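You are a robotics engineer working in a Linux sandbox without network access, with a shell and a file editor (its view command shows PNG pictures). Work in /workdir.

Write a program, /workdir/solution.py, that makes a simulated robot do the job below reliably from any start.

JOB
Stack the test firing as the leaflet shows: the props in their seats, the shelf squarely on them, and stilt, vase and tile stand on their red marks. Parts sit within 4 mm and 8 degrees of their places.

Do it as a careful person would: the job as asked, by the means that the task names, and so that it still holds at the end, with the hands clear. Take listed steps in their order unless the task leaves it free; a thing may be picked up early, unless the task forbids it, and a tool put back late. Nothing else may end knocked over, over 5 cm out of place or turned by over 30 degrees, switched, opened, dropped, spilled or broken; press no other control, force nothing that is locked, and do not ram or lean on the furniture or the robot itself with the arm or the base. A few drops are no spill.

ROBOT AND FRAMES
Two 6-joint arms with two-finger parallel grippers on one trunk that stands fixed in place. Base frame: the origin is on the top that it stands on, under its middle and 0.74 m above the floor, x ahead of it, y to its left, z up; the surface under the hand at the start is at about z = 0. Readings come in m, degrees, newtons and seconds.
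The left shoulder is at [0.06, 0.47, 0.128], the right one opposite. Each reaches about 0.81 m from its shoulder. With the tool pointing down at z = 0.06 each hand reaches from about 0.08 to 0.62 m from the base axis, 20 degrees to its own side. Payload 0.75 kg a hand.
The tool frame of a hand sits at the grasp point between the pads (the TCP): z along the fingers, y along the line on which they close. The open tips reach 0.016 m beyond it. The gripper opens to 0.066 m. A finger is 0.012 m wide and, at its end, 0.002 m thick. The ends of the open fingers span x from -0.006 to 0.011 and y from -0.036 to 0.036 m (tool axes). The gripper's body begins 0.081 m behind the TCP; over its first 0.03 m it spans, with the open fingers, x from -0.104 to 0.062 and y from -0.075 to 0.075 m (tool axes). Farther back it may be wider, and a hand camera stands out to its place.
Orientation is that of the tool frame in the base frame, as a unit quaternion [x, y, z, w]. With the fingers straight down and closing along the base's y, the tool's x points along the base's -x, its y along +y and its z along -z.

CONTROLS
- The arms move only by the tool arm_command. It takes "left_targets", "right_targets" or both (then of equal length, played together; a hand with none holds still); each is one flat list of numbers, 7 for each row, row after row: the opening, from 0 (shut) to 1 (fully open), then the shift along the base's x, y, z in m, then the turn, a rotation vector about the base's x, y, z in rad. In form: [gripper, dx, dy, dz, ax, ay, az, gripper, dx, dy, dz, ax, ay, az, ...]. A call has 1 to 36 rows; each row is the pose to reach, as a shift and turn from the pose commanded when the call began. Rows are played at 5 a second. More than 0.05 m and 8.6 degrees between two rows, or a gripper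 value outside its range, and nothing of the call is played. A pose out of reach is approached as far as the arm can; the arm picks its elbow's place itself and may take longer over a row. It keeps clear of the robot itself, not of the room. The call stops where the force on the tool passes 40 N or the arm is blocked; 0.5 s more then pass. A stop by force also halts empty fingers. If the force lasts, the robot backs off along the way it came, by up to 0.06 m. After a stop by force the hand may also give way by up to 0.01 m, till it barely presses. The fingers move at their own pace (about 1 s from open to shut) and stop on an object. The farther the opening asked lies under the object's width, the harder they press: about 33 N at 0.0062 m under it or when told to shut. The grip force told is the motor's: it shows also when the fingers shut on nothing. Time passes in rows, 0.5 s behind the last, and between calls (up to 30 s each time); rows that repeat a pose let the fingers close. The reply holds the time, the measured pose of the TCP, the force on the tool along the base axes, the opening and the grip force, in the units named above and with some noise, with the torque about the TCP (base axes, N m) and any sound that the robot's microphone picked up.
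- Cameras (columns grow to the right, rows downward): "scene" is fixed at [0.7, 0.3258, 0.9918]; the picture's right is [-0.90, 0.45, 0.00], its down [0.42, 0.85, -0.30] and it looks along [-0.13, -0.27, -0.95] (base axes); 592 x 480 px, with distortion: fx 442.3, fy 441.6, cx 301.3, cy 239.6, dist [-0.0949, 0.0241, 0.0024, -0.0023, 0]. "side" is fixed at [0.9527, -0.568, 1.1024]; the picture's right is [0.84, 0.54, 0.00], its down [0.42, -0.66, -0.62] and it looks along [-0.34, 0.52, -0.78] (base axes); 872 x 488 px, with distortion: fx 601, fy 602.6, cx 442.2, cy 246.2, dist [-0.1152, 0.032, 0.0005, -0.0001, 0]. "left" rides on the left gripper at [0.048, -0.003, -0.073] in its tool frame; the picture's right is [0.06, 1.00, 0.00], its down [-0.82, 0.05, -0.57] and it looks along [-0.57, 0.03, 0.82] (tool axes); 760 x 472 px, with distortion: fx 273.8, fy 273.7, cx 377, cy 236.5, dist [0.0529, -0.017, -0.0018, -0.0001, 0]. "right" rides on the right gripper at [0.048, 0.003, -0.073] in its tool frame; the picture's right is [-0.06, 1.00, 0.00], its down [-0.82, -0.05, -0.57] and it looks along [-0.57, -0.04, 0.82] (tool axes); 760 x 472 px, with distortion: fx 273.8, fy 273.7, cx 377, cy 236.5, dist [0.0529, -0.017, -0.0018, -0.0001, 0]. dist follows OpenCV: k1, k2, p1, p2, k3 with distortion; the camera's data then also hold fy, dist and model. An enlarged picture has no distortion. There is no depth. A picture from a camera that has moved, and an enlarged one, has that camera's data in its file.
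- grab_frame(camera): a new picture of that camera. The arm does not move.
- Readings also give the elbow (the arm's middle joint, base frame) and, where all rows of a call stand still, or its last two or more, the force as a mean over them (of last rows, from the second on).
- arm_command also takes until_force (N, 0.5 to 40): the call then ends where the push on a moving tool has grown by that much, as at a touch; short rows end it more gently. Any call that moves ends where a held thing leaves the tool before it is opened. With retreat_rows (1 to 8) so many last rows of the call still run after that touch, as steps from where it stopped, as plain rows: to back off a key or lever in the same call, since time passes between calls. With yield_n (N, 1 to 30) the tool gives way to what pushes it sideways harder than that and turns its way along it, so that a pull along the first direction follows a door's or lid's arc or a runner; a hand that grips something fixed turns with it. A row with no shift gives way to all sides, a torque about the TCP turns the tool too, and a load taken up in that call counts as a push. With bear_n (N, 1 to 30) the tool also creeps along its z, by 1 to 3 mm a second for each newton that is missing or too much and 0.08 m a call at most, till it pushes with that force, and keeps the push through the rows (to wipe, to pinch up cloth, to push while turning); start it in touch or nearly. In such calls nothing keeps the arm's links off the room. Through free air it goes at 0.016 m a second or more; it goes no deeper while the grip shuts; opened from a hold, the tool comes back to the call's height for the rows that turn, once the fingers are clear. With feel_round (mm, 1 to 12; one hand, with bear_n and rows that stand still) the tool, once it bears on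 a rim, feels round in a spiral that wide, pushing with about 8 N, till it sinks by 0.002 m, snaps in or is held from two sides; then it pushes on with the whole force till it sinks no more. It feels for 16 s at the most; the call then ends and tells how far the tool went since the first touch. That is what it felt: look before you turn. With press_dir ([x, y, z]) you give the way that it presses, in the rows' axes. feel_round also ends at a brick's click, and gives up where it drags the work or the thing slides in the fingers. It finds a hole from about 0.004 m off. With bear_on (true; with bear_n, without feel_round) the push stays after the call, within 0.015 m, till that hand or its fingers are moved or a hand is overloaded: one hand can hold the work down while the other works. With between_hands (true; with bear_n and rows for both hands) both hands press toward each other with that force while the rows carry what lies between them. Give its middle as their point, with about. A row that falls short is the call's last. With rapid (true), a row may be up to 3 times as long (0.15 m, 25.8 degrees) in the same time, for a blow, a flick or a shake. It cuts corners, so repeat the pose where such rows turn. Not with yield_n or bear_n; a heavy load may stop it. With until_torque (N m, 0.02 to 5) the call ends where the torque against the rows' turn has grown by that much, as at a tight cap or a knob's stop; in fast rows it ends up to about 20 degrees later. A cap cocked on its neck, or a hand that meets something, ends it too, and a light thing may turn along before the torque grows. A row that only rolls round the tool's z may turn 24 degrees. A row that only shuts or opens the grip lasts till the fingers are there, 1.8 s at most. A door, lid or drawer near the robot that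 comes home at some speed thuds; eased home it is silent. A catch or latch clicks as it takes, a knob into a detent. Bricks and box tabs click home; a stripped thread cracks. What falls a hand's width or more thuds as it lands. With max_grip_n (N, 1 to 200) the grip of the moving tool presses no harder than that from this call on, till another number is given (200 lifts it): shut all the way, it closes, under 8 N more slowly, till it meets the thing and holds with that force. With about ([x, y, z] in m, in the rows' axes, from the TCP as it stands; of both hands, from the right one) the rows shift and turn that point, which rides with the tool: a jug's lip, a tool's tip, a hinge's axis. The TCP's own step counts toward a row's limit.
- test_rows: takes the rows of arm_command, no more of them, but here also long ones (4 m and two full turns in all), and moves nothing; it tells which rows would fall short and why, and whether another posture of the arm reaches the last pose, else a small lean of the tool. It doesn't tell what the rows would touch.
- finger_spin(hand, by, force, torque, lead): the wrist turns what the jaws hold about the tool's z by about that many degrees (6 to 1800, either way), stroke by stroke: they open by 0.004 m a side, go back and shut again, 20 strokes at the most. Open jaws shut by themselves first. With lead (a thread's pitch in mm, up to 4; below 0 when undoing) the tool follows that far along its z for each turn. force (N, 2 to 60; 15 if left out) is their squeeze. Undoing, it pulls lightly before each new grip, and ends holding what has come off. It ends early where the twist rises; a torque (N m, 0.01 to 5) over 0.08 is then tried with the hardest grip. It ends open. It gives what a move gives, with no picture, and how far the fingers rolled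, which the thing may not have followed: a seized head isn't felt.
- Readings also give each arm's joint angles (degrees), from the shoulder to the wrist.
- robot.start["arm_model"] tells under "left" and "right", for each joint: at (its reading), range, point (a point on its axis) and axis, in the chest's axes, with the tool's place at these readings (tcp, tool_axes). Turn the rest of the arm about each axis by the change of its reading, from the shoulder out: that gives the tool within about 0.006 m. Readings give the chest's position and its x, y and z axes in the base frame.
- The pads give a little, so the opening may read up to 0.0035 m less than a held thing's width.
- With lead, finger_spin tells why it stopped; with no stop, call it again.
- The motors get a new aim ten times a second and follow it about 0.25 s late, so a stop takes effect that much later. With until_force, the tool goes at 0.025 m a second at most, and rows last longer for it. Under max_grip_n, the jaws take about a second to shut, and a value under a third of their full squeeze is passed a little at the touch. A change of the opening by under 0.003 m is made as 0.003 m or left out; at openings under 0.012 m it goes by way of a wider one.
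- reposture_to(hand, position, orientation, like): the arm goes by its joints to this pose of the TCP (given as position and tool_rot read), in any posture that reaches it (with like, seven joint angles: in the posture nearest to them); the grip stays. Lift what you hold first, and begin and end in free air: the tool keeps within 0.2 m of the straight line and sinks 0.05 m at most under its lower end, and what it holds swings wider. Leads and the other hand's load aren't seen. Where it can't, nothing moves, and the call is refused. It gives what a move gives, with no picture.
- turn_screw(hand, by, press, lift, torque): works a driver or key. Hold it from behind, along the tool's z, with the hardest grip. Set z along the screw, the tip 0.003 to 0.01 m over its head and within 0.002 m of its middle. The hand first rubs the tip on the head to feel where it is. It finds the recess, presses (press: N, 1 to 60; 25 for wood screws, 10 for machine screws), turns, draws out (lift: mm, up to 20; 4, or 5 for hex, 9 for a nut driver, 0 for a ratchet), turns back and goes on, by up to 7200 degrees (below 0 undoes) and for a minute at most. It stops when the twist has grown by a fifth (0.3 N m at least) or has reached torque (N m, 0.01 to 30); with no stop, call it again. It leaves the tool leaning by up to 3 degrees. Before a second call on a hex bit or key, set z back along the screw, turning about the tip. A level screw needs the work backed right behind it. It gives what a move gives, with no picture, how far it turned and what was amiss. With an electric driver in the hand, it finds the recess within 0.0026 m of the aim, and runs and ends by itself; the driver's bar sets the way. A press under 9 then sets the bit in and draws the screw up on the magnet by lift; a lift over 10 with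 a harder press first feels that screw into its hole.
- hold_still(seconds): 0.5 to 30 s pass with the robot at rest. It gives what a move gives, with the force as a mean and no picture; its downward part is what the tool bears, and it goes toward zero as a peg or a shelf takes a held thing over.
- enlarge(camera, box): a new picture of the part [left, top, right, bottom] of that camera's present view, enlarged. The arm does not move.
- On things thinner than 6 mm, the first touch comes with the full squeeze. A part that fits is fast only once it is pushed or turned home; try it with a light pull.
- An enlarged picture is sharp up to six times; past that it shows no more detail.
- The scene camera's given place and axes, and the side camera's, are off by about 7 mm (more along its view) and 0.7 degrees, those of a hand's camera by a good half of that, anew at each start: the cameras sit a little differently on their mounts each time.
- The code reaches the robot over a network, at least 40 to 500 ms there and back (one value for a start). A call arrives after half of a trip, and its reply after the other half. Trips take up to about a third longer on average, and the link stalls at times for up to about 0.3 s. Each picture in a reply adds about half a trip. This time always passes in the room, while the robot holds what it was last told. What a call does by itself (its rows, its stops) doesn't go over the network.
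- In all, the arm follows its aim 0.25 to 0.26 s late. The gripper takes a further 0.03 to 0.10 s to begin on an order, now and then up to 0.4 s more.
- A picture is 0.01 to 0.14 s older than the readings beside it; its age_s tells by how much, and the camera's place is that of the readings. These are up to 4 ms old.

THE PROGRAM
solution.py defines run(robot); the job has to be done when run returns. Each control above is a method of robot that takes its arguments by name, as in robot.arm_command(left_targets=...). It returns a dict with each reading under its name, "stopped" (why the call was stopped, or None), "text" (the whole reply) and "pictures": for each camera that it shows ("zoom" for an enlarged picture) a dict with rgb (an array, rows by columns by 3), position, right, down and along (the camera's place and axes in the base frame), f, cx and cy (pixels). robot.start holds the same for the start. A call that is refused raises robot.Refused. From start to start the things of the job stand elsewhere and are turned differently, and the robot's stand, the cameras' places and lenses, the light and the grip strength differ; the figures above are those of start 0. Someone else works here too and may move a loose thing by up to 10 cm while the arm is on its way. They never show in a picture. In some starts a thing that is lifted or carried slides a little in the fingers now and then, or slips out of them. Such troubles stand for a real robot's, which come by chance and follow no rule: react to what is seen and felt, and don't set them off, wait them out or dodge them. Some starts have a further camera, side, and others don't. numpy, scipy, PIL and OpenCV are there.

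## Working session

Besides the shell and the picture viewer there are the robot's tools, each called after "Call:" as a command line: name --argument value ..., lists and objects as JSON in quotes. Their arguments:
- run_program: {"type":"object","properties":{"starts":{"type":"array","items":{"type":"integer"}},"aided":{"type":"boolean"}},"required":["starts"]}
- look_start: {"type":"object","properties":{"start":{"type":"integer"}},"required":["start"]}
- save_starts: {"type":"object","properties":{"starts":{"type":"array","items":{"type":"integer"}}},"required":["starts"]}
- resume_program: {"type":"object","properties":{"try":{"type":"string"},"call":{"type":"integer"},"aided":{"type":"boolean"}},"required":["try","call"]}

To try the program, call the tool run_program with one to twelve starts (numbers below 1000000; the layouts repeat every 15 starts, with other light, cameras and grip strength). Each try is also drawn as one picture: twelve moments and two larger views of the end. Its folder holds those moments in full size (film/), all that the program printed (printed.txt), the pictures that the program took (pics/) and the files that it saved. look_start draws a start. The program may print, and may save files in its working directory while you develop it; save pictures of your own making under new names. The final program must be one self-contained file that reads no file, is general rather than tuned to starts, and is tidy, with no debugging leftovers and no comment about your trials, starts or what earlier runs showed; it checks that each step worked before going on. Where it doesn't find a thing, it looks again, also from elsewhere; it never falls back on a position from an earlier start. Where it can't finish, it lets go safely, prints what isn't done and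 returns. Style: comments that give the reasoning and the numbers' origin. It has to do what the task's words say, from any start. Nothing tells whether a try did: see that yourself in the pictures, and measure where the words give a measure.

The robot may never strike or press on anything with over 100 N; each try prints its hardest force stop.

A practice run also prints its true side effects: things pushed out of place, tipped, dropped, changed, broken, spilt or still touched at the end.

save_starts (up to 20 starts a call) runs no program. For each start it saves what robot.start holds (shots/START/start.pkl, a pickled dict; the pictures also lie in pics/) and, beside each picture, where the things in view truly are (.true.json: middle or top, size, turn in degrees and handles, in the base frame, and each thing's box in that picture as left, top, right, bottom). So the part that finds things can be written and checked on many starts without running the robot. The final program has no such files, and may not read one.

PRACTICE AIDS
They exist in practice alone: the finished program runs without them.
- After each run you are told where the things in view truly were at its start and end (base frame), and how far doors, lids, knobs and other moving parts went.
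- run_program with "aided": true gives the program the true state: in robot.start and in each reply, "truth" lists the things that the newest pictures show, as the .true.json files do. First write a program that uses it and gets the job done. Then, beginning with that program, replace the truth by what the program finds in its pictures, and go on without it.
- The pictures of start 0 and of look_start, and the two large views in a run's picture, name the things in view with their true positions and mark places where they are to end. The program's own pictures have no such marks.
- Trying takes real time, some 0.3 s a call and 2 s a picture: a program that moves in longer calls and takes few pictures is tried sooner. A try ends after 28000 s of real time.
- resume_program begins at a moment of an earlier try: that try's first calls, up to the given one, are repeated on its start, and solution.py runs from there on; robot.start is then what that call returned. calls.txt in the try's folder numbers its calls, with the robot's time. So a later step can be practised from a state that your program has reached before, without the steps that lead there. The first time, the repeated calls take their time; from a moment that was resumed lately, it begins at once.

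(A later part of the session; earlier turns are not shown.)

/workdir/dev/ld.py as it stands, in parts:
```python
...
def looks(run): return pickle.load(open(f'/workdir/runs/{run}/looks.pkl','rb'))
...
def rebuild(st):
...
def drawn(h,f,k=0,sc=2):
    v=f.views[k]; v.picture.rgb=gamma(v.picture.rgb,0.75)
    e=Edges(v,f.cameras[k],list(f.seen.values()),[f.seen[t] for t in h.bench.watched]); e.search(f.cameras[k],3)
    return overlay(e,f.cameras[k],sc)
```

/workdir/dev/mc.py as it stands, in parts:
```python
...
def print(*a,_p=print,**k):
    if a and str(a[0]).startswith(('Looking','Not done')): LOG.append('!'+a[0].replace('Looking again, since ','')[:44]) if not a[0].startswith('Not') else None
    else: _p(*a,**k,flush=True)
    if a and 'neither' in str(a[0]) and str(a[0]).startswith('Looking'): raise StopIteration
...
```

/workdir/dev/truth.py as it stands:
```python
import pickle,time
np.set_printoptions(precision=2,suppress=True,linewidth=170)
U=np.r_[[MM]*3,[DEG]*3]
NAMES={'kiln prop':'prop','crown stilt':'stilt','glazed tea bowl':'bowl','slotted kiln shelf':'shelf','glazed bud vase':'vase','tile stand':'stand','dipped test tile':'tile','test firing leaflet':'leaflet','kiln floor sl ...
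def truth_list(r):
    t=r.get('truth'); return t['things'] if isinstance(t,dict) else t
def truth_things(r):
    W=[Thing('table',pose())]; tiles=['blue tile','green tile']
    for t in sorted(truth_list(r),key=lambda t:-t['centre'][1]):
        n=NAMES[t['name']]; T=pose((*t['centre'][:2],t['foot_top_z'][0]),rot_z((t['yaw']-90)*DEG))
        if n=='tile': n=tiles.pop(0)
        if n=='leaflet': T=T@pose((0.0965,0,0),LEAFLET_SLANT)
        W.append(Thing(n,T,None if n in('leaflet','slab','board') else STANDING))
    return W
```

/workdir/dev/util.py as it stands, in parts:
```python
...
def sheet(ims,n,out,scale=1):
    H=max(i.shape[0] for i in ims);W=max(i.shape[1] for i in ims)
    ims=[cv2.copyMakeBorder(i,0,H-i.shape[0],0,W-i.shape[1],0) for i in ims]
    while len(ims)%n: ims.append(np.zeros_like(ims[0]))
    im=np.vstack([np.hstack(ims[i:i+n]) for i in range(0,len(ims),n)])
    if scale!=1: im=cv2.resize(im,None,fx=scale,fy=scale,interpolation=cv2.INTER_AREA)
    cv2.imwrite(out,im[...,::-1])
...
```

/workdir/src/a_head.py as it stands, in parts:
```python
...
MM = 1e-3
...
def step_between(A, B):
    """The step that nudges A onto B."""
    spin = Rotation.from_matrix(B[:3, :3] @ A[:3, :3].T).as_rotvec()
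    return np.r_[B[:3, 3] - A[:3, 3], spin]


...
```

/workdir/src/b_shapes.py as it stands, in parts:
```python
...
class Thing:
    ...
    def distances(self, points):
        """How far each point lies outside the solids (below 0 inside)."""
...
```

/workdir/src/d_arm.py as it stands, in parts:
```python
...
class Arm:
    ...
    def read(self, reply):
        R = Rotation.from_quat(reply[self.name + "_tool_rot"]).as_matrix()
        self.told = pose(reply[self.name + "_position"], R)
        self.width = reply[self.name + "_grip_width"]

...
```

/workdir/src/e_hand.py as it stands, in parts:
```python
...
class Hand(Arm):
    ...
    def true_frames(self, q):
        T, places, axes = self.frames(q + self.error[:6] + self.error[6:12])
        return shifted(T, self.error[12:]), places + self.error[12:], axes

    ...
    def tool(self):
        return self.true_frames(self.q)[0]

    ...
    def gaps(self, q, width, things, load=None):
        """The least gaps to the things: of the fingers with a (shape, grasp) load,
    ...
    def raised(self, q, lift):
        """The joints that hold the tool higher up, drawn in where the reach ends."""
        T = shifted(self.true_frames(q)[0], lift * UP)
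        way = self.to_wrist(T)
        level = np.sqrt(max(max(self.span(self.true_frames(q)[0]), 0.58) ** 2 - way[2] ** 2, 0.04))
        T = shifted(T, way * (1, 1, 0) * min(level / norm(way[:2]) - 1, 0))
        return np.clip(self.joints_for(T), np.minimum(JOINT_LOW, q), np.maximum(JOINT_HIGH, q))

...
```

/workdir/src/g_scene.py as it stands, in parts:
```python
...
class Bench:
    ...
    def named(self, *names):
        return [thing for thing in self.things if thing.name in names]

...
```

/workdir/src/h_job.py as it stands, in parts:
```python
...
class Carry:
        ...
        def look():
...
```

Call:
run_program --starts '[122,111,67,84,112,117]'

```text
start 122: the program ran to its end; ended at 881 s after 444 calls; force stops 0; side effects: none; picture: runs/050_start122/film.png
truly, at the start (base frame, m): kiln prop middle [0.54, -0.205, 0.044], turned 90.0 degrees; kiln prop middle [0.528, -0.143, 0.044], turned 90.0 degrees; kiln prop middle [0.54, -0.081, 0.044], turned 90.0 degrees; crown stilt middle [0.54, 0.25, 0.019], turned 90.0 degrees; glazed tea bowl middle [0.54, 0.345, 0.03], turned 90.0 degrees; slotted kiln shelf middle [0.4, 0.325, 0.047], turned 90.0 degrees; glazed bud vase middle [0.385, -0.2, 0.047], turned 90.0 degrees; tile stand middle [0.457, -0.11, 0.021], turned 90.0 degrees; dipped test tile middle [0.37, -0.06, 0.042], turned 90.0 degrees; dipped test tile middle [0.37, -0.12, 0.042], turned 90.0 degrees; test firing leaflet middle [0.167, 0.078, 0.133], turned 93.0 degrees; kiln floor slab middle [0.435, 0.09, 0.027], turned 90.0 degrees; kiln ware board middle [0.455, 0.09, 0.021], turned 90.0 degrees
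truly, at the end (base frame, m): kiln prop middle [0.389, 0.09, 0.07], turned 133.0 degrees; kiln prop middle [0.477, 0.028, 0.07], turned 122.0 degrees; kiln prop middle [0.477, 0.152, 0.07], turned -149.0 degrees; crown stilt middle [0.453, 0.09, 0.049], turned -151.0 degrees; glazed tea bowl middle [0.454, 0.09, 0.074], turned -99.0 degrees; slotted kiln shelf middle [0.435, 0.091, 0.107], turned 90.0 degrees; glazed bud vase middle [0.399, 0.091, 0.147], turned 45.0 degrees; tile stand middle [0.476, 0.09, 0.121], turned 90.0 degrees; dipped test tile middle [0.475, 0.072, 0.142], turned 90.0 degrees; dipped test tile middle [0.476, 0.108, 0.142], turned 89.0 degrees
Looking again, since the bowl is not where it was.
looks 110 real 677 cpu 129

start 111: the program ran to its end; ended at 856 s after 431 calls; force stops 0; side effects: none; picture: runs/050_start111/film.png
truly, at the start (base frame, m): kiln prop middle [0.54, -0.205, 0.044], turned 90.0 degrees; kiln prop middle [0.528, -0.143, 0.044], turned 90.0 degrees; kiln prop middle [0.54, -0.081, 0.044], turned 90.0 degrees; crown stilt middle [0.54, 0.25, 0.019], turned 90.0 degrees; glazed tea bowl middle [0.54, 0.345, 0.03], turned 90.0 degrees; slotted kiln shelf middle [0.4, 0.325, 0.047], turned 90.0 degrees; glazed bud vase middle [0.385, -0.2, 0.047], turned 90.0 degrees; tile stand middle [0.457, -0.11, 0.021], turned 90.0 degrees; dipped test tile middle [0.37, -0.06, 0.042], turned 90.0 degrees; dipped test tile middle [0.37, -0.12, 0.042], turned 90.0 degrees; test firing leaflet middle [0.174, 0.041, 0.133], turned 85.0 degrees; kiln floor slab middle [0.435, 0.09, 0.027], turned 90.0 degrees; kiln ware board middle [0.455, 0.09, 0.021], turned 90.0 degrees
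truly, at the end (base frame, m): kiln prop middle [0.388, 0.089, 0.07], turned 44.0 degrees; kiln prop middle [0.478, 0.029, 0.07], turned 45.0 degrees; kiln prop middle [0.478, 0.152, 0.07], turned 81.0 degrees; crown stilt middle [0.453, 0.09, 0.049], turned -29.0 degrees; glazed tea bowl middle [0.453, 0.09, 0.074], turned 50.0 degrees; slotted kiln shelf middle [0.436, 0.09, 0.107], turned 90.0 degrees; glazed bud vase middle [0.398, 0.089, 0.147], turned 23.0 degrees; tile stand middle [0.476, 0.091, 0.121], turned 91.0 degrees; dipped test tile middle [0.476, 0.073, 0.142], turned 91.0 degrees; dipped test tile middle [0.476, 0.108, 0.142], turned 91.0 degrees
looks 108 real 614 cpu 108

start 67: the program ran to its end; ended at 809 s after 403 calls; force stops 0; side effects: none; picture: runs/050_start67/film.png
truly, at the start (base frame, m): kiln prop middle [0.54, -0.205, 0.044], turned 90.0 degrees; kiln prop middle [0.528, -0.143, 0.044], turned 90.0 degrees; kiln prop middle [0.54, -0.081, 0.044], turned 90.0 degrees; crown stilt middle [0.54, 0.25, 0.019], turned 90.0 degrees; glazed tea bowl middle [0.54, 0.345, 0.03], turned 90.0 degrees; slotted kiln shelf middle [0.4, 0.325, 0.047], turned 90.0 degrees; glazed bud vase middle [0.385, -0.2, 0.047], turned 90.0 degrees; tile stand middle [0.457, -0.11, 0.021], turned 90.0 degrees; dipped test tile middle [0.37, -0.06, 0.042], turned 90.0 degrees; dipped test tile middle [0.37, -0.12, 0.042], turned 90.0 degrees; test firing leaflet middle [0.188, 0.105, 0.133], turned 90.0 degrees; kiln floor slab middle [0.435, 0.09, 0.027], turned 90.0 degrees; kiln ware board middle [0.455, 0.09, 0.021], turned 90.0 degrees
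truly, at the end (base frame, m): kiln prop middle [0.477, 0.028, 0.07], turned 141.0 degrees; kiln prop middle [0.389, 0.09, 0.07], turned 150.0 degrees; kiln prop middle [0.478, 0.152, 0.07], turned 122.0 degrees; crown stilt middle [0.453, 0.09, 0.049], turned 89.0 degrees; glazed tea bowl middle [0.454, 0.09, 0.074], turned 0.0 degrees; slotted kiln shelf middle [0.435, 0.089, 0.107], turned 90.0 degrees; glazed bud vase middle [0.399, 0.09, 0.147], turned -20.0 degrees; tile stand middle [0.475, 0.09, 0.121], turned 89.0 degrees; dipped test tile middle [0.475, 0.072, 0.142], turned 89.0 degrees; dipped test tile middle [0.475, 0.108, 0.142], turned 89.0 degrees
looks 101 real 602 cpu 107

start 84: the program ran to its end; ended at 840 s after 360 calls; force stops 0; side effects: firing shelf is still touched; picture: runs/050_start84/film.png
truly, at the start (base frame, m): kiln prop middle [0.54, -0.205, 0.044], turned 90.0 degrees; kiln prop middle [0.528, -0.143, 0.044], turned 90.0 degrees; kiln prop middle [0.54, -0.081, 0.044], turned 90.0 degrees; crown stilt middle [0.54, 0.25, 0.019], turned 90.0 degrees; glazed tea bowl middle [0.54, 0.345, 0.03], turned 90.0 degrees; slotted kiln shelf middle [0.4, 0.325, 0.047], turned 90.0 degrees; glazed bud vase middle [0.385, -0.2, 0.047], turned 90.0 degrees; tile stand middle [0.457, -0.11, 0.021], turned 90.0 degrees; dipped test tile middle [0.37, -0.06, 0.042], turned 90.0 degrees; dipped test tile middle [0.37, -0.12, 0.042], turned 90.0 degrees; test firing leaflet middle [0.178, 0.063, 0.133], turned 86.0 degrees; kiln floor slab middle [0.435, 0.09, 0.027], turned 90.0 degrees; kiln ware board middle [0.455, 0.09, 0.021], turned 90.0 degrees
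truly, at the end (base frame, m): kiln prop middle [0.388, 0.09, 0.07], turned 138.0 degrees; kiln prop middle [0.477, 0.029, 0.07], turned 129.0 degrees; kiln prop middle [0.477, 0.152, 0.07], turned 79.0 degrees; crown stilt middle [0.453, 0.089, 0.049], turned 91.0 degrees; glazed tea bowl middle [0.453, 0.089, 0.074], turned -100.0 degrees; slotted kiln shelf middle [0.435, 0.103, 0.107], turned 89.0 degrees; glazed bud vase middle [0.398, 0.105, 0.147], turned 159.0 degrees; tile stand middle [0.426, -0.168, 0.049], turned 115.0 degrees; dipped test tile middle [0.37, -0.06, 0.042], turned 90.0 degrees; dipped test tile middle [0.37, -0.12, 0.042], turned 90.0 degrees; kiln floor slab middle [0.435, 0.09, 0.027], turned 90.0 degrees; kiln ware board middle [0.455, 0.09, 0.021], turned 90.0 degrees; test firing leaflet middle [0.178, 0.063, 0.133], turned 86.0 degrees
Looking again, since the right arm stopped: stopped in row 10 (right hand): the held thing left the tool; the commanded pose is now the measured one.
Looking again, since the stand lies otherwise than it seemed.
Looking again, since the right arm finds no clear way.
Looking again, since the right arm finds no clear way.
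Looking again, since the right arm finds no clear way.
Looking again, since the right arm finds no clear way.
Looking again, since the right arm finds no clear way.
Looking again, since the right arm finds no clear way.
Looking again, since the right arm finds no clear way.
Looking again, since the right arm finds no clear way.
Looking again, since the right arm finds no clear way.
Looking again, since the right arm finds no clear way.
Not done: the stand on the shelf.
Not done: the green tile on the stand.
Not done: the blue tile on the stand.
looks 85 real 668 cpu 201

start 112: the program ran to its end; ended at 750 s after 414 calls; force stops 0; side effects: none; picture: runs/050_start112/film.png
truly, at the start (base frame, m): kiln prop middle [0.54, -0.205, 0.044], turned 90.0 degrees; kiln prop middle [0.528, -0.143, 0.044], turned 90.0 degrees; kiln prop middle [0.54, -0.081, 0.044], turned 90.0 degrees; crown stilt middle [0.54, 0.25, 0.019], turned 90.0 degrees; glazed tea bowl middle [0.54, 0.345, 0.03], turned 90.0 degrees; slotted kiln shelf middle [0.4, 0.325, 0.047], turned 90.0 degrees; glazed bud vase middle [0.385, -0.2, 0.047], turned 90.0 degrees; tile stand middle [0.457, -0.11, 0.021], turned 90.0 degrees; dipped test tile middle [0.37, -0.06, 0.042], turned 90.0 degrees; dipped test tile middle [0.37, -0.12, 0.042], turned 90.0 degrees; test firing leaflet middle [0.188, 0.105, 0.133], turned 90.0 degrees; kiln floor slab middle [0.435, 0.09, 0.027], turned 90.0 degrees; kiln ware board middle [0.455, 0.09, 0.021], turned 90.0 degrees
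truly, at the end (base frame, m): kiln prop middle [0.388, 0.09, 0.07], turned -159.0 degrees; kiln prop middle [0.477, 0.028, 0.07], turned 170.0 degrees; kiln prop middle [0.478, 0.152, 0.07], turned 91.0 degrees; crown stilt middle [0.453, 0.09, 0.049], turned -30.0 degrees; glazed tea bowl middle [0.455, 0.09, 0.074], turned 135.0 degrees; slotted kiln shelf middle [0.436, 0.089, 0.107], turned 90.0 degrees; glazed bud vase middle [0.4, 0.09, 0.147], turned -9.0 degrees; tile stand middle [0.477, 0.09, 0.121], turned 90.0 degrees; dipped test tile middle [0.476, 0.072, 0.142], turned 90.0 degrees; dipped test tile middle [0.476, 0.108, 0.142], turned 89.0 degrees
Looking again, since the bowl is not where it was.
looks 101 real 570 cpu 104

start 117: the program ran to its end; ended at 843 s after 444 calls; force stops 0; side effects: none; picture: runs/050_start117/film.png
truly, at the start (base frame, m): kiln prop middle [0.54, -0.205, 0.044], turned 90.0 degrees; kiln prop middle [0.528, -0.143, 0.044], turned 90.0 degrees; kiln prop middle [0.54, -0.081, 0.044], turned 90.0 degrees; crown stilt middle [0.54, 0.25, 0.019], turned 90.0 degrees; glazed tea bowl middle [0.54, 0.345, 0.03], turned 90.0 degrees; slotted kiln shelf middle [0.4, 0.325, 0.047], turned 90.0 degrees; glazed bud vase middle [0.385, -0.2, 0.047], turned 90.0 degrees; tile stand middle [0.457, -0.11, 0.021], turned 90.0 degrees; dipped test tile middle [0.37, -0.06, 0.042], turned 90.0 degrees; dipped test tile middle [0.37, -0.12, 0.042], turned 90.0 degrees; test firing leaflet middle [0.176, 0.074, 0.133], turned 86.0 degrees; kiln floor slab middle [0.435, 0.09, 0.027], turned 90.0 degrees; kiln ware board middle [0.455, 0.09, 0.021], turned 90.0 degrees
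truly, at the end (base frame, m): kiln prop middle [0.388, 0.091, 0.07], turned 40.0 degrees; kiln prop middle [0.477, 0.029, 0.07], turned 41.0 degrees; kiln prop middle [0.478, 0.152, 0.07], turned 90.0 degrees; crown stilt middle [0.454, 0.09, 0.049], turned -28.0 degrees; glazed tea bowl middle [0.454, 0.089, 0.074], turned 3.0 degrees; slotted kiln shelf middle [0.436, 0.091, 0.107], turned 90.0 degrees; glazed bud vase middle [0.399, 0.092, 0.147], turned 20.0 degrees; tile stand middle [0.476, 0.091, 0.121], turned 91.0 degrees; dipped test tile middle [0.476, 0.074, 0.142], turned 90.0 degrees; dipped test tile middle [0.475, 0.109, 0.142], turned 91.0 degrees
Looking again, since the right arm stopped: stopped in row 6 (right hand): the held thing left the tool; the commanded pose is now the measured one.
looks 107 real 647 cpu 124
```

View /workdir/runs/050_start84/film.png

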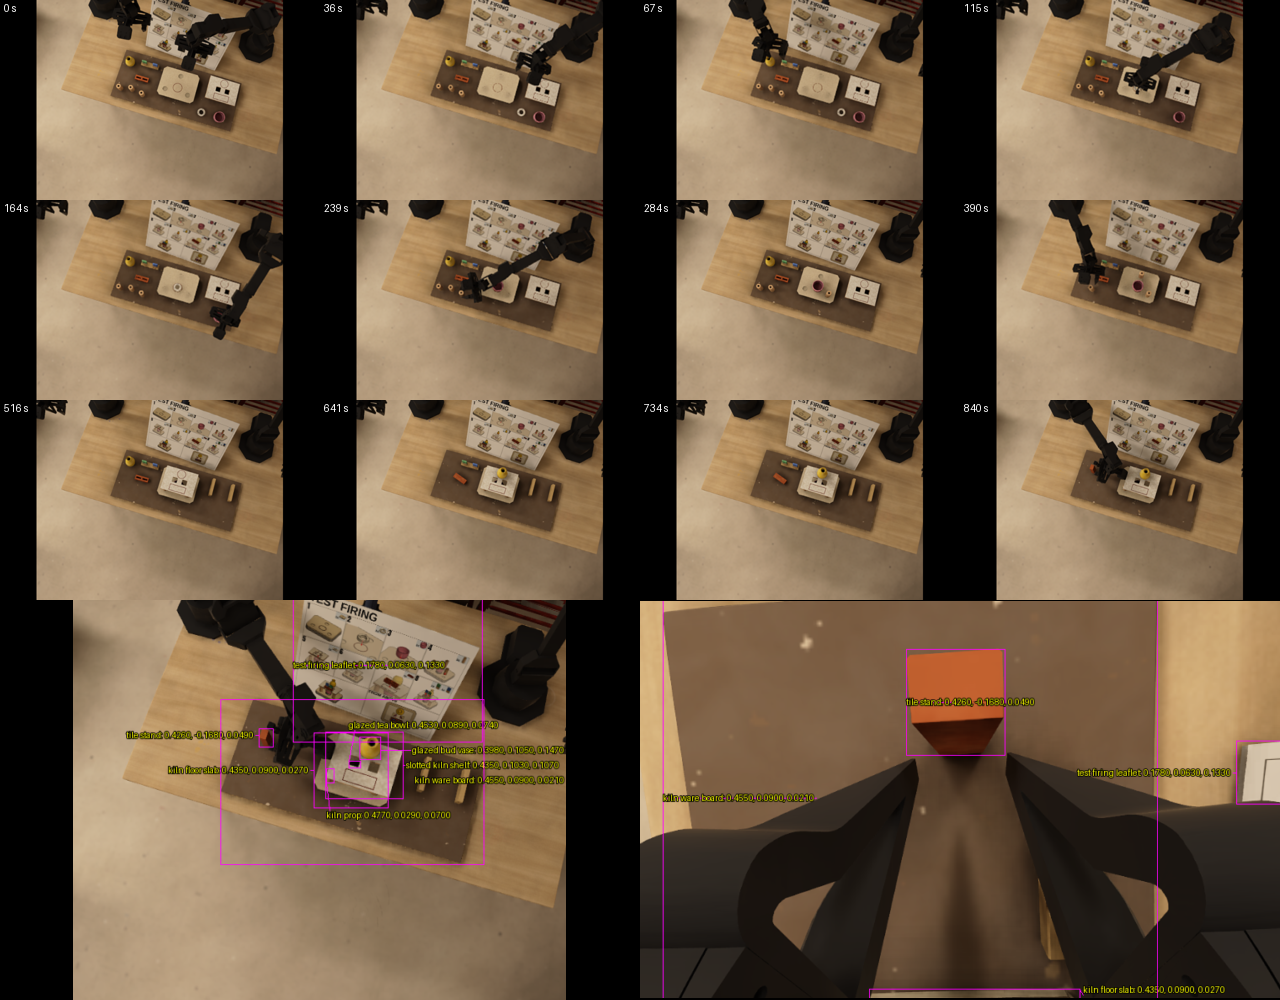

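```bash
cd /workdir; cat /tmp/t56.txt; awk '/CARRY stand/{f=1} f' runs/050_start84/trace.txt | cut -c1-230 | head -70
```

```text
046_start99 [] [] 18s
046_start100 [] [] 5s
046_start101 [] [] 6s
046_start102 [] [] 12s
046_start103 [] [] 9s
046_start104 [] [] 59s
046_start105 [] [] 7s
046_start106 [] [] 10s
046_start107 [] [] 11s
046_start108 [] [] 7s
046_start109 [] [] 9s
046_start110 [] [] 10s
044_start87 [] [] 11s
044_start88 [] [] 11s
044_start89 [] [] 11s
044_start90 [] [] 12s
044_start91 [] [] 7s
044_start92 [] [] 10s
044_start93 [] [] 68s
044_start94 [] [] 12s
044_start95 [] [] 14s
044_start96 [] [] 11s
044_start97 [] [] 12s
044_start98 [] [] 6s
RSS MB 255.890625
CARRY stand right cost 4.4 tilt 50 w 26 call 279 t 592
  fingers 44 -> 44.1 moved [-1.1  -0.2  -0.6  -0.    0.23 -0.  ] F [ 4.9 -0.9  1.9]
  travel right [ 20.34  23.09  96.19  58.19  60.12 -97.27] miss [-1.07 -0.16 -1.77 -0.18  0.72 -0.13] w 44.1 F [-5.5 -2.9  0.2]
  look#68 t604 r sh 0.95 corr [-1.51 -0.52 -1.14 -0.41  0.7   0.08] cpu 0.4 | stand 104 0.98    
  travel right [  20.35   28.03   99.13   63.71   55.79 -106.46] miss [-0.38 -0.71  0.35 -0.21  0.15  0.17] w 44.1 F [2.  0.7 2.1]
  look#69 t608 r sh 0.90 corr [-0.36 -0.4   0.12 -0.07  0.11  0.  ] cpu 0.3 | stand 74 0.93    
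  slide [  0.6  18.8 -15.4] miss [ 1.6 -0.7 -0.6  0.1 -0.1 -0. ] Fz 2.1
  look#70 t612 r sh 0.84 corr [-0.02 -0.18 -0.22 -0.06 -0.    0.08] cpu 0.5 | stand 66 0.64    
  slide [-2.1 10.  -6.9] miss [ 0.9  0.9 -0.5  0.1 -0.2 -0. ] Fz 2.6
  slide [-0.9 -0.9  0.5] miss [-1.   0.8 -1.4  0.1  0.2 -0. ] Fz -3.0
  slide [ 1.  -0.8  1.4] miss [-0.4  0.9 -1.   0.2  0.2 -0.1] Fz -3.5
  fingers 0 -> 25.2 moved [ 0.3   0.1   0.9   0.01 -0.07  0.15] F [-1.6 -0.3 -0.2]
  look#71 t621 r sh 0.84 corr [ 0.26  0.28 -0.26  0.1   0.03  0.01] cpu 0.3 | stand 45 0.87    
  slide [ 0.  0. 22.] miss [-0.6 -0.4 -2.3  0.  -0.   0.1] Fz -4.8
 PUT call 292
STOPPED time: 627.4
left_position: [0.3068, 0.5512, 0.2418]
left_tool_rot: [-0.003, 1.0, 0.004, 0.008]
left_wrist_force: [-0.2, 0.1, -0.5]
left_moment: [0.03, -0.01, -0.01]
left_grip_width: 0.0416
left_grasp_force: 0.1
left_joint angles: [-18.0, -19.4, 0.0, 107.3, -0.2, 91.1, -17.8]
left_elbow: [0.019, 0.45
TROUBLE the right arm stopped: stopped in row 10 (right hand): the held thing left the tool; the commanded pose is now the measured one
  fingers 44 -> 43.4 moved [ 1.1  -0.1   0.1   0.07 -0.22 -0.11] F [ 3.5  0.3 -1.1]
  slide [  0.4 -26.9  22.3] miss [-0.2 -0.1  0.3  0.1  0.  -0.1] Fz -0.5
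  travel right [-17.74 -18.34 107.16   0.    91.18 -17.74] miss [-0.5  -1.1   3.   -0.46 -0.34 -0.  ] w 43.4 F [ 4.6 -1.   2.3]
SURVEY#8 cpu 9 z8 missing [] new ['stand'] vase[-36.3   0.2] prop[42.4 61.9] prop[ 42.5 -61.2] prop[-46.3   0.2] shelf[ 0.7 -0.9] bowl[18.7 -1.1] stilt[17.8 -0.9]
  travel right [40.6   6.84 83.85 -0.15 72.33 45.25] miss [ 0.68  1.05 -1.73 -0.05  0.23  0.  ] w 43.4 F [-3.7 -2.5 -1.1]
  look#72 t661 r sh 0.96 corr [ 1.06  0.13 -0.26  0.09 -0.16 -0.13] cpu 0.2 | stand 45 0.87    
  travel right [-17.74 -18.34 107.16   0.    91.18 -17.74] miss [-0.8   0.6   0.7   0.   -0.34 -0.34] w 43.4 F [4.5 0.  2.7]
CARRY stand right cost 6.6 tilt -120 w 26 call 310 t 669
  fingers 38 -> 37.4 moved [-2.3  -0.3  -0.9   0.11  0.23  0.34] F [ 0.4  0.6 -0.2]
  travel right [  26.38   18.53  110.5    88.92   39.95 -111.31] miss [-1.    0.72 -2.84 -0.37  0.28  0.07] w 37.4 F [ 1.1 -0.2  2. ]
  look#73 t709 r sh 0.93 corr [-1.47 -0.39 -0.54 -0.07  0.1   0.2 ] cpu 0.3 | stand 41 1.00    
  travel right [  26.53   25.34  111.98   99.83   39.9  -124.92] miss [ 0.68 -0.3   0.51  0.15  0.05 -0.08] w 37.4 F [1.2 0.4 2.4]
  look#74 t713 r sh 0.88 corr [-0.62  0.75 -0.44 -0.05  0.05  0.1 ] cpu 0.3 | stand 82 0.96    
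  slide [  5.8  17.8 -12.1] miss [ 1.6 -1.6  0.4  0.1 -0.4  0.1] Fz 1.2
  slide [-1.6  1.6 -0.4] miss [-0.1  0.   0.2  0.1 -0.1  0.1] Fz -1.6
  look#75 t718 r sh 0.83 corr [-0.08 -0.24  0.26  0.01  0.06 -0.02] cpu 0.3 | stand 94 0.89    
TROUBLE the stand lies otherwise than it seemed
  fingers 38 -> 37.4 moved [-0.2   0.1   0.1   0.04  0.02  0.13] F [ 1.2  1.2 -0.7]
  slide [ -5.4 -17.8  11.5] miss [-0.4  0.   0.3  0.2 -0.   0. ] Fz -3.2
  travel right [-17.74 -18.34 107.16   0.    91.18 -17.74] miss [-0.5   0.8   1.7   0.11 -0.34  0.23] w 37.4 F [-0.2  0.7 -1.7]
SURVEY#9 cpu 0 z1 missing [] new [] vase[-36.3   0.2] prop[42.4 61.9] prop[ 42.5 -61.2] prop[-46.3   0.2] shelf[ 0.7 -0.9] bowl[18.7 -1.1] stilt[17.8 -0.9]
  travel right [40.6   6.88 83.77 -0.13 72.38 45.25] miss [ 0.26  0.59 -2.58 -0.42  0.24 -0.03] w 37.4 F [-4.2 -4.7 -2.3]
  look#76 t742 r sh 0.90 corr [ 0.97  0.11  0.07  0.13 -0.17 -0.13] cpu 0.2 | stand 74 0.59    
  travel right [-17.74 -18.34 107.16   0.    91.18 -17.74] miss [-0.8   1.2   1.3  -0.11 -0.8  -0.11] w 37.4 F [ 4.8 -0.8  3.2]
CARRY stand right cost 7.2 tilt -120 w 26 call 334 t 750
  fingers 38 -> 37.4 moved [-2.2  -0.8  -0.7   0.12  0.23 -0.11] F [ 1.2 -0.3  0. ]
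  travel right [  26.38   18.55  110.44   88.95   39.93 -111.34] miss [-0.92 -1.14 -5.31 -0.43  0.73  0.23] w 37.4 F [-0.5 -0.9  2.2]
  look#77 t794 r sh 0.94 corr [-1.29 -0.23 -0.11  0.03  0.07  0.13] cpu 0.3 | stand 43 1.00    
  travel right [  26.45   25.47  111.94   99.92   40.18 -125.06] miss [ 1.73 -0.87  1.42  0.11 -0.11 -0.04] w 37.4 F [2.3 0.1 3. ]
  look#78 t797 r sh 0.88 corr [-0.6   0.67 -0.22 -0.03  0.03  0.12] cpu 0.3 | stand 83 0.98    
  slide [  4.9  18.4 -13. ] miss [ 0.8 -0.4 -0.2 -0.1 -0.3 -0.3] Fz 2.6
  look#79 t800 r sh 0.87 corr [-0.06 -0.24 -0.22 -0.03  0.06 -0.01] cpu 0.2 | stand 91 0.90    
  slide [ 2.1  9.8 -5.2] miss [ 1.5  0.8  1.3  0.1 -0.1  0. ] Fz 1.5
  slide [-1.5 -0.8 -1.3] miss [ 1.2 -0.2  0.7  0.  -0.3 -0.2] Fz -0.8
  slide [-1.2  0.2 -0.7] miss [ 0.7 -0.2  0.3 -0.1 -0.2 -0.1] Fz -0.2
  fingers 0 -> 25.2 moved [-0.9   0.8   0.6   0.36  0.17  0.24] F [ 0.4  0.8 -0.3]
  look#80 t809 r sh 0.87 corr [-0.   -0.28  0.11 -0.03 -0.03  0.03] cpu 0.2 | stand 98 0.86    
  slide [ 0.  0. 22.] miss [ 0.1  0.7 -2.4  0.2 -0.   0. ] Fz -4.9
 PUT call 347
  travel right [ 47.61  48.29  51.44 -19.74 105.59 -38.71] miss [ 1.34  0.05  1.95 -0.07 -0.35  0.1 ] w 25.2 F [1.  1.  2.4]
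  look#81 t825 r sh 0.93 2V 23 0.70 corr [-0.87  0.51  0.35  0.07  0.08 -0.23] cpu 0.9 | stand 105 0.80   DG [ 1.5 -0.   1.7 -0.1 -1.1  0. ] 
  slide [ -0.8   0.8 -16.4] miss [ 0.2 -0.5 -0.4  0.2 -0.2 -0.5] Fz 0.6
  look#82 t829 r sh 0.89 2V 25 0.68 corr [-0.28 -0.03  0.18 -0.06  0.03 -0.01] cpu 1.0 | stand 105 0.80    
  slide [ 0.1  0.4 -9.3] miss [-0.9 -0.5  2.6 -0.3 -0.  -0.1] Fz 3.9
  look#83 t833 r sh 0.86 2V 25 0.76 corr [-0.    0.23 -0.02  0.01 -0.02  0.01] cpu 0.9 | stand 105 0.80    
```

```bash
cd /workdir; awk '/look#83/{f=1} f' runs/050_start84/trace.txt | cut -c1-230 | head -20; cat src/f_plan.py; ls runs/050_start84/film | head -20
```

```text
  look#83 t833 r sh 0.86 2V 25 0.76 corr [-0.    0.23 -0.02  0.01 -0.02  0.01] cpu 0.9 | stand 105 0.80    
  fingers 38 -> 38.1 moved [ 0.    0.7  -2.4   0.08  0.01  0.33] F [2.2 1.4 2.6]
  slide [-0.  18.1 29.9] miss [ 0.3 -0.8 -0.4 -0.1 -0.  -0.1] Fz -1.0
  look#84 t840 r sh 0.94 corr [ 0.09 -0.46  0.23  0.    0.04 -0.07] cpu 0.2 | stand 86 0.83    
TROUBLE the right arm finds no clear way
TROUBLE the right arm finds no clear way
TROUBLE the right arm finds no clear way
TROUBLE the right arm finds no clear way
TROUBLE the right arm finds no clear way
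TROUBLE the right arm finds no clear way
TROUBLE the right arm finds no clear way
TROUBLE the right arm finds no clear way
TROUBLE the right arm finds no clear way
TROUBLE the right arm finds no clear way
TROUBLE the right arm finds no clear way
# ---------------------------------------------------------------------------
# Planning: which hand takes a part, and how, so that both ends of its trip are
# within reach and leave room for the hand.
# ---------------------------------------------------------------------------
STAND_OFF = 35 * MM  # from here on the fingers go straight in, steered by the camera
HOVER = 22 * MM  # and from this height a part goes straight down
LONGEST_SPAN = FULL_REACH - 11 * MM  # leaves the elbow some 20 degrees of bend
AMPLE_GAPS = np.array([8, 14]) * MM  # for the fingers, and for the arm that no camera sees
EASY_TRIP, HARD_TRIP = 4.0, 8.0  # costs with room and reach to spare, and with little of them
# For each part: the point between the pads (mm), the hand's headings (degrees)
# and the part's width there. Props and tiles hang from above their middles; the
# shelf is taken by the bar between its two finger holes, higher up if it lies on a top.
GRIPS = {
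    "stilt": [((0, 0, 8), range(0, 120, 15), 42)],
    "bowl": [((0, 0, 25), [0], 57)],
    "prop": [((0, 0, 44), [0], 25)],
    "shelf": [((0, 0, z), [0, 180], 24) for z in (6, 8)],
    "vase": [((0, 0, 21), [0], 52.6)],
    "stand": [((0, y, 11), [90], 25.8) for y in (-24, -12, 0, 12, 24)],
    **dict.fromkeys(SLOTS, [((0, y, 37), [90], 7) for y in (-4, 0, 4)] + [((0, 0, 38), [0], 26)]),
}
# More holds for fallen parts, with the fingertips short of the top under them: the point,
# the turn from a grip along the part's y, and the width. A flat tile is taken by its sides
# or its ends, and the stand by one end, on which it is then set to be turned further.
NIPS = {
    "stilt": [((0, 0, 4), (0, 0, heading), 42) for heading in range(0, 120, 15)],
    "stand": [((0, -20, 9), (90, 0, 0), 18), ((0, -20, 6), (0, 0, 90), 25.8)],
    **dict.fromkeys(SLOTS, [((x, 0, z), (roll, 0, 0), width) for x in (-5, 5)
                            for z, roll, width in ((38, 0, 26), (25, 90, 50))]),
}
Grip = collections.namedtuple("Grip", "key T width opening cost")
Trip = collections.namedtuple("Trip", "cost thing hand grip take put")
cheapest = operator.itemgetter(0)  # plans and options begin with their cost


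def grips_on(thing):
    """A steep hand sees its target from above, and a grip over the middle of a part is
    not twisted by its weight. The fingers open with millimetres to spare, with few only
    in a tight place. A fallen part may be taken from any side."""
    holds = [(point, rot_z(heading * DEG), width)
             for point, headings, width in GRIPS[thing.name] for heading in headings]
    tilts, steepest, spares = range(-30, 91, 10), 0, (18, 8)
    if thing.fallen:
        tilts, steepest, spares = range(-165, 181, 15), 75, (12, 6)
        holds += [(point, turn(np.array(spin) * DEG), width)
                  for point, spin, width in NIPS.get(thing.name, [])]
    for (k, (point, R, width)), tilt, spare in itertools.product(enumerate(holds), tilts, spares):
        R = R @ hand_axes(0, tilt * DEG)
        cost = ((abs(tilt) - steepest) / 45) ** 2 + (point[1] / 25) ** 2 + 4 * (spare < 10)
        if thing.name == "prop":  # leaning back, the camera gets over it and loses its foot
            cost += np.clip(-10 - tilt, 0, 20) / 15
        yield Grip((thing.name, k, tilt), pose(np.array(point) * MM - R @ PAD, R),
                   width * MM, min((width + spare) * MM, FULL_OPENING), cost)


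@functools.cache
def alike_turns(shape):
    """The turns about the vertical that leave a shape as it was."""
    return [pose(R=rot_z(a)) for a in np.arange(0, 2 * np.pi - 1e-6, shape.period or 10 * DEG)]


def backed(tool, by):
    return tool @ pose((0, 0, -by))


def strain(hand, tools):
    """What the poses cost the arm: infinite out of its reach, high near its limits."""
    span = max(hand.span(T) for T in tools)
    if span > LONGEST_SPAN:
        return np.inf
    joints = np.array([hand.joints_for(T) for T in tools])
    spare = min((joints - JOINT_LOW).min(), (JOINT_HIGH - joints).min())
    if spare < 0:
        return np.inf
    return max(1 - (LONGEST_SPAN - span) / (25 * MM), 0) ** 2 + max(1 - spare / (10 * DEG), 0) ** 2


def level_turns(shape, at, grip):
    """The turns at which the fingers close as level as the part lets them, not pointing up."""
    slant = 35 * DEG if shape.period else 12 * DEG
    return [spin for spin in alike_turns(shape) for tool in [at @ spin @ grip.T]
            if abs(tool[2, 1]) < np.sin(slant) and tool[2, 2] < np.sin(5 * DEG)]


def best_turn(hand, thing, at, grip, others):
    """(cost, turn) of the best way to hold a thing that stands at a pose."""
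    there = thing.moved_to(at)
    options = []
    for spin in level_turns(thing.shape, at, grip):
        tool = at @ spin @ grip.T
        tools = [tool, backed(tool, STAND_OFF), shifted(tool, HOVER * UP)]
        options.append((strain(hand, tools) + 3 * abs(tool[2, 1]), spin, tools))
    best = (np.inf, None)
    for cost, spin, tools in sorted(options, key=cheapest):
        if cost >= best[0]:
            break
        joints = [hand.joints_for(T) for T in tools]
        gaps = np.min([hand.gaps(q, grip.opening, others) for q in joints], 0)
        if min(*gaps, *hand.gaps(joints[0], grip.opening, [there])) > 1 * MM:
            sight = np.linspace((tools[0] @ hand.mount)[:3, 3], at[:3, 3] + 12 * MM * UP, 12)
            hidden = clearance(sight[:-3], 0, others, 8 * MM) < 8 * MM
            cost += 3 * (np.maximum(1 - gaps / AMPLE_GAPS, 0) ** 2).sum() + 2 * hidden
            best = min(best, (cost, spin), key=cheapest)
    return best


def best_trip(hands, thing, start, goal, others):
    """The cheapest way for one hand to carry a thing from start to goal, if any."""
    best = Trip(np.inf, *[None] * 5)
    for grip in sorted(grips_on(thing.moved_to(start)), key=lambda grip: grip.cost):
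        if grip.cost >= best.cost:
            break
        for hand in hands * all(level_turns(thing.shape, at, grip) for at in (start, goal)):
            cost, spins = grip.cost + 0.5 * hand.failures[grip.key] ** 2, []
            for at in (goal, start):
                if cost < best.cost:
                    more, spin = best_turn(hand, thing, at, grip, others)
                    cost += more
                    spins.append(spin)
            if cost < best.cost:
                best = Trip(cost, thing, hand, grip, *spins[::-1])
    return best


def free_spots(reach, tops, others):
    """Poses on the tops that leave room round a thing of some reach, and miss the seats."""
    foot = at_height(circle(reach + 15 * MM, n=12), 4 * MM)
    spots = []
    for top in tops:
        half = top.shape.high[:2] - reach - 10 * MM
        for xy in itertools.product(*(np.arange(-h, h, 15 * MM) for h in half)):
            T = top.T @ pose((*xy, TOPS[top.name] * MM))
            to_seat = norm(np.array(SEATS)[:, :2] * MM - xy).min() if top.name == "slab" else np.inf
            if (to_seat > reach + 20 * MM and clearance(apply(T, foot), 0, others) > 0
                    and clearance(apply(T, [(0, 0, reach + 21 * MM)]), reach, others) > 20 * MM):
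                spots.append(T)
    return spots


def best_relay(hands, thing, spots, onward, others):
    """(cost, first trip, spot) for putting a thing down, and taking it on to onward(spot), if any.

    Spots between the arms come first, as both can reach them; then those near the thing.
    """
    def farthest(spot):
        return max(norm(spot[:2, 3] - hand.shoulder[:2]) for hand in hands)

    best = (np.inf, None, None)
    if not best_trip(hands, thing, thing.T, thing.T, others).hand:
        return best
    for order in (farthest, lambda spot: norm(spot[:3, 3] - thing.p)):
        for spot in sorted(spots, key=order)[:24:1 + 2 * (len(spots) > 8)]:
            first = best_trip(hands, thing, thing.T, spot, others)
            cost = first.cost
            if cost < best[0] and onward:
                cost += best_trip(hands, thing, spot, onward(spot), others).cost
            best = min(best, (cost, first, spot), key=cheapest)
        if best[0] < EASY_TRIP:
            break
    return best


def lookout(hand, point, things):
    """A posture with room all round that looks at a point, the picture's width along y."""
    x, y, _ = point - hand.shoulder
    for back, tilt in itertools.product((0.22, 0.26, 0.3), (20, 30, 10, 40, 0, -10)):
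        lean = turn(np.array([y, -x, 0]) / np.hypot(x, y) * tilt * DEG)
        tool = backed(pose(point, lean @ hand_axes(0, 0)), back)
        q = hand.joints_for(tool)
        if strain(hand, [tool]) == 0 and hand.gaps(q, FULL_OPENING, things).min() > 29 * MM:
            return q
    return None


00_0s.png
01_36s.png
02_67s.png
03_115s.png
04_164s.png
05_239s.png
06_284s.png
07_390s.png
08_516s.png
09_641s.png
10_734s.png
11_840s.png
```

```bash
cd /workdir; cat src/d_arm.py
```

```text
# ---------------------------------------------------------------------------
# The arms. Link sizes and ranges are those of robot.start["arm_model"].
# ---------------------------------------------------------------------------
UPPER_ARM, FOREARM, HAND_LENGTH = np.hypot(0.3, 0.06), 0.3, 0.1998
ELBOW_BEND = np.arctan2(0.06, 0.3)
FULL_REACH = UPPER_ARM + FOREARM
FULL_OPENING = 66 * MM
# Elbow and wrist keep 16 and 18 degrees off their straight postures, where the robot
# would not take an aim as given. Plans stay in these limits, and moves within 6 degrees.
JOINT_LOW = np.array([-170, -100, 27.3, -130, 18, -168]) * DEG
JOINT_HIGH = np.array([170, 68, 170, 130, 122, 168]) * DEG
# Half the width of each joint's friction band, measured by slow reversals.
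FRICTION = np.array([0.32, 0.68, 0.43, 0.09, 0.07, 0.23]) * DEG
# How far a joint ends from where this model expects it.
SCATTER = np.array([0.1, 0.15, 0.2, 0.15, 0.2, 0.17]) * DEG
# Sag of each joint for a metre of level lever to the elbow, wrist and hand.
SAG = np.array([[0, 0, 0], [0.8, 0.6, 1.0], [0, 0.6, 1.0],
                [0, 0, 5], [0, 0, 4], [0, 0, 0]]) * DEG
HAND_WEIGHT_AT = np.array([-0.015, 0, -0.1])


class Arm:
    """Moves one arm so that its readings, not its aims, follow a path."""

    def __init__(self, robot, name):
        self.robot, self.name = robot, name
        self.side = 1 if name == "right" else -1
        self.shoulder = np.add(robot.start["chest position"],
                               robot.start["arm_model"][name]["point"][1])
        self.read(robot.start)
        self.opening = 1.0
        # For each joint: the sag beyond the model, and the friction band.
        self.give = np.c_[np.zeros(6), FRICTION]
        self.give_cov = np.array([np.diag([(0.2 * DEG) ** 2, (0.15 * f) ** 2]) for f in FRICTION])
        self.aimed = self.forward(self.resting_aim(self.q))

    def frames(self, q):
        """The tool's pose, and each joint's place and axis."""
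        waist = rot_z(self.side * q[0])
        fore = waist @ rot_y(q[1] + q[2])
        rolled = fore @ rot_z(self.side * q[3])
        R = rolled @ rot_y(q[4]) @ rot_z(self.side * q[5])
        elbow = self.shoulder + UPPER_ARM * waist @ rot_y(q[1] + ELBOW_BEND)[:, 2]
        wrist = elbow + FOREARM * fore[:, 2]
        places = np.array([self.shoulder, self.shoulder, elbow, wrist, wrist, wrist])
        axes = np.array([self.side * UP, waist[:, 1], waist[:, 1],
                         self.side * fore[:, 2], rolled[:, 1], self.side * R[:, 2]])
        return pose(wrist + HAND_LENGTH * R[:, 2], R), places, axes

    def forward(self, q):
        return self.frames(q)[0]

    def to_wrist(self, T):
        return T[:3, 3] - HAND_LENGTH * T[:3, 2] - self.shoulder

    def inverse(self, T):
        """The joints, elbow up, that come nearest to a pose."""
        x, y, z = self.to_wrist(T)
        span = min(np.sqrt(x * x + y * y + z * z), FULL_REACH - 1e-6)
        lift = np.arccos((UPPER_ARM ** 2 + span ** 2 - FOREARM ** 2) / (2 * UPPER_ARM * span))
        fold = np.arccos((span ** 2 - UPPER_ARM ** 2 - FOREARM ** 2) / (2 * UPPER_ARM * FOREARM))
        waist, upper = np.arctan2(y, x), np.arctan2(np.hypot(x, y), z) - lift
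        M = (rot_z(waist) @ rot_y(upper + fold)).T @ T[:3, :3]
        return np.array([self.side * waist, upper - ELBOW_BEND, fold + ELBOW_BEND,
                         self.side * np.arctan2(M[1, 2], M[0, 2]), np.arccos(M[2, 2]),
                         self.side * np.arctan2(M[2, 1], -M[2, 0])])

    def read(self, reply):
        R = Rotation.from_quat(reply[self.name + "_tool_rot"]).as_matrix()
        self.told = pose(reply[self.name + "_position"], R)
        self.width = reply[self.name + "_grip_width"]

    @property
    def q(self):
        return self.inverse(self.told)

    def sag(self, q):
        T, places, axes = self.frames(q)
        weights = np.array([places[2], places[3], apply(T, HAND_WEIGHT_AT)])
        moments = np.cross(weights - places[:, None], -UP)
        return ((moments * axes[:, None]).sum(2) * SAG).sum(1)

    def resting_aim(self, q):
        """The aim that holds the joints at q with no strain on their friction."""
        return q - self.sag(q) - self.give[:, 0]

    def play(self, aims):
        """Send tool poses as rows: 36 a call, each under 50 mm and 8.6 degrees."""
        steps = [(a, step_between(a, b)) for a, b in zip([self.aimed, *aims], aims)]
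        aims = [nudged(a, step * (k + 1) / n) for a, step in steps
                for n in [int(max(norm(step[:3]) / (48 * MM), norm(step[3:]) / (8.4 * DEG))) + 1]
                for k in range(n)]
        for first in range(0, len(aims), 36):
            batch = aims[first:first + 36]
            rows = [[self.opening, *step_between(self.aimed, T)] for T in batch]
            try:
                reply = self.robot.arm_command(**{self.name + "_targets": np.ravel(rows).tolist()})
            except self.robot.Refused as refusal:
                raise Trouble(f"the {self.name} arm refused a move: {refusal}") from refusal
            self.read(reply)
            self.aimed = batch[-1]
            if reply["stopped"]:
                self.settle_aim()
                raise Trouble(f"the {self.name} arm stopped: {reply['stopped']}")

    def follow(self, legs, free=True):
        """Follow legs of joint readings, one a row. `free` says that nothing is touched.

        A joint moves only once its aim leads by the friction band. Two more rows
        at the end let it catch up.
        """
        ends = np.array([leg[-1] for leg in legs])
        if np.maximum(JOINT_LOW - ends, ends - JOINT_HIGH).max() > 6 * DEG:
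            raise Trouble(f"the {self.name} arm cannot reach so far")
        start, aims = self.q, []
        travel = np.abs(legs[-1][-1] - start).max()
        for leg in legs:
            lead, start = np.clip((leg[-1] - start) / SCATTER, -1, 1), leg[-1]
            aims += [self.forward(self.resting_aim(q) + lead * self.give[:, 1]) for q in leg]
        self.play(aims + [aims[-1]] * 2)
        if norm(self.told[:3, 3] - self.forward(start)[:3, 3]) > 18 * MM:
            self.settle_aim()
            raise Trouble(f"something held the {self.name} arm back")
        # The miss at the end tells sag and friction, by a Kalman step for each joint.
        # One of over three deviations is more likely a touch, and counts as three.
        miss = self.q - start
        self.give_cov[:, 0, 0] += (0.04 * DEG + 0.003 * travel) ** 2
        for j in np.flatnonzero((np.abs(lead) > 0.9) & free):
            row = np.array([1, -lead[j]])
            spread = np.sqrt(row @ self.give_cov[j] @ row + SCATTER[j] ** 2)
            gain = self.give_cov[j] @ row / spread ** 2
            self.give[j] += gain * np.clip(miss[j], -3 * spread, 3 * spread)
            self.give_cov[j] -= np.outer(gain, row @ self.give_cov[j])

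    def press(self, by):
        """Lower the aim from where it is, so that the joints keep their strain."""
        self.play([shifted(self.aimed, -by * UP)] * 3)

    def sink_till_touch(self):
        """Go straight down till the tool trails by more than friction accounts for."""
        top = self.told[2, 3]
        for drop in np.arange(4, 200, 4) * MM:
            self.press(4 * MM)
            if drop - (top - self.told[2, 3]) > 14 * MM:
                return

    def set_fingers(self, width):
        """Open or shut to a width; five rows are the second that this takes."""
        self.opening = float(np.clip(width / FULL_OPENING, 0, 1))
        self.play([self.aimed] * 5)

    def settle_aim(self):
        """Make the aim known exactly, where the arm is: rows only tell its change."""
        self.aimed = self.forward(self.resting_aim(self.q))
        self.give_cov[:, 0, 0] += (0.2 * DEG) ** 2
        try:
            self.read(self.robot.reposture_to(
                hand=self.name, position=self.aimed[:3, 3].tolist(),
                orientation=Rotation.from_matrix(self.aimed[:3, :3]).as_quat().tolist()))
        except self.robot.Refused:
            self.give_cov[:, 0, 0] += (1 * DEG) ** 2


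def eased(count):
    """Fractions of a move, row by row, that start and end gently."""
    return (1 - np.cos(np.pi * np.arange(1, count + 1) / count)) / 2


def hand_axes(heading, tilt):
    """Fingers closing level, tilted from straight down to point along heading."""
    return rot_z(heading) @ rot_y(np.pi - tilt)
```

```bash
cd /workdir; export OMP_NUM_THREADS=1; cat > dev/t90.py <<'EOF'
exec(open('/workdir/dev/ld.py').read()); ims=[]
L=looks('050_start84')
for k in (80,81,82,83,84):
    h=rebuild(L[k]); b=h.bench; sh=b.named('shelf')[0]; T0=sh.T.copy()
    balls=h.balls(h.q); things=[t for t in b.things if t.name!='stand']
    print(k,'tool',h.tool[:3,3]*1000,'z',h.tool[:3,2],'x',h.tool[:3,0],'gaps',h.gaps(h.q,h.width,things)*1000)
    for t in things:
        d=t.distances(balls[:,:3])-balls[:,3]
        if d.min()<0.02: print('    ',t.name,d.argmin(),d.min()*1000,balls[d.argmin()]*1000)
    f=h.look(from_above=L[k]['above'] is not None); print('   shelf',sh.points,sh.share,step_between(T0,sh.T)/U)
    ims.append(drawn(h,f,0,1))
sheet(ims[1:],2,'/workdir/v/a.png')
h=rebuild(L[84]); b=h.bench; things=b.things
for lift in (0,5,10,20,30,60,100):
    q=h.raised(h.q,lift*MM); print(lift,h.true_frames(q)[0][:3,3]*1000,h.gaps(q,h.width,things)*1000)
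EOF
python dev/t90.py; python - <<'EOF'
import cv2
a=cv2.imread('/workdir/runs/050_start84/film/11_840s.png'); print(a.shape)
cv2.imwrite('/workdir/v/b.png',cv2.resize(a[90:290,150:420],None,fx=4,fy=4,interpolation=cv2.INTER_CUBIC))
EOF
```

```text
80 tool [ 463.84 -107.33   33.37] z [ 0.28  0.83 -0.49] x [-0.16 -0.47 -0.87] gaps [6.33 2.84]
     table 10 14.893014527674927 [ 434.05 -195.71   30.89   16.  ]
     board 10 2.8375971691156354 [ 434.05 -195.71   30.89   16.  ]
     green tile 6 8.733202597311102 [ 382.48 -160.77   76.58   22.  ]
   shelf 17 1.0 [0. 0. 0. 0. 0. 0.]
81 tool [ 429.26 -154.71   60.63] z [ 0.   -0.49 -0.87] x [ 0.01 -0.87  0.49] gaps [21.99 19.01]
     shelf 7 19.00989797679067 [428.46 -34.95  89.13  26.  ]
   shelf 0 0.0 [0. 0. 0. 0. 0. 0.]
82 tool [ 427.84 -153.9    44.17] z [-0.   -0.51 -0.86] x [-0.   -0.86  0.51] gaps [14.28 11.72]
     slab 7 11.724421258766618 [428.33 -33.66  70.58  26.  ]
   shelf 0 0.0 [0. 0. 0. 0. 0. 0.]
83 tool [ 426.73 -154.12   37.56] z [-0.   -0.52 -0.85] x [ 0.01 -0.85  0.52] gaps [10.84  6.03]
     slab 7 6.031075414828835 [426.28 -33.58  62.6   26.  ]
   shelf 0 0.0 [0. 0. 0. 0. 0. 0.]
84 tool [ 426.92 -135.81   64.69] z [ 0.   -0.52 -0.85] x [ 0.01 -0.85  0.52] gaps [16.63  0.49]
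     shelf 7 0.48717696007642003 [425.84 -15.26  89.63  26.  ]
   shelf 0 0.0 [0. 0. 0. 0. 0. 0.]
0 [ 426.92 -135.81   64.69] [9.95 0.49]
5 [ 426.92 -135.81   69.69] [ 9.95 -1.44]
10 [ 426.92 -135.81   74.69] [ 9.96 -2.44]
20 [ 426.92 -135.81   84.69] [ 9.97 -2.55]
30 [ 426.32 -136.53   94.69] [ 9.04 -0.65]
60 [ 421.14 -142.72  124.69] [25.68 22.37]
100 [ 416.55 -149.91  162.87] [30. 30.]
(400, 640, 3)
```

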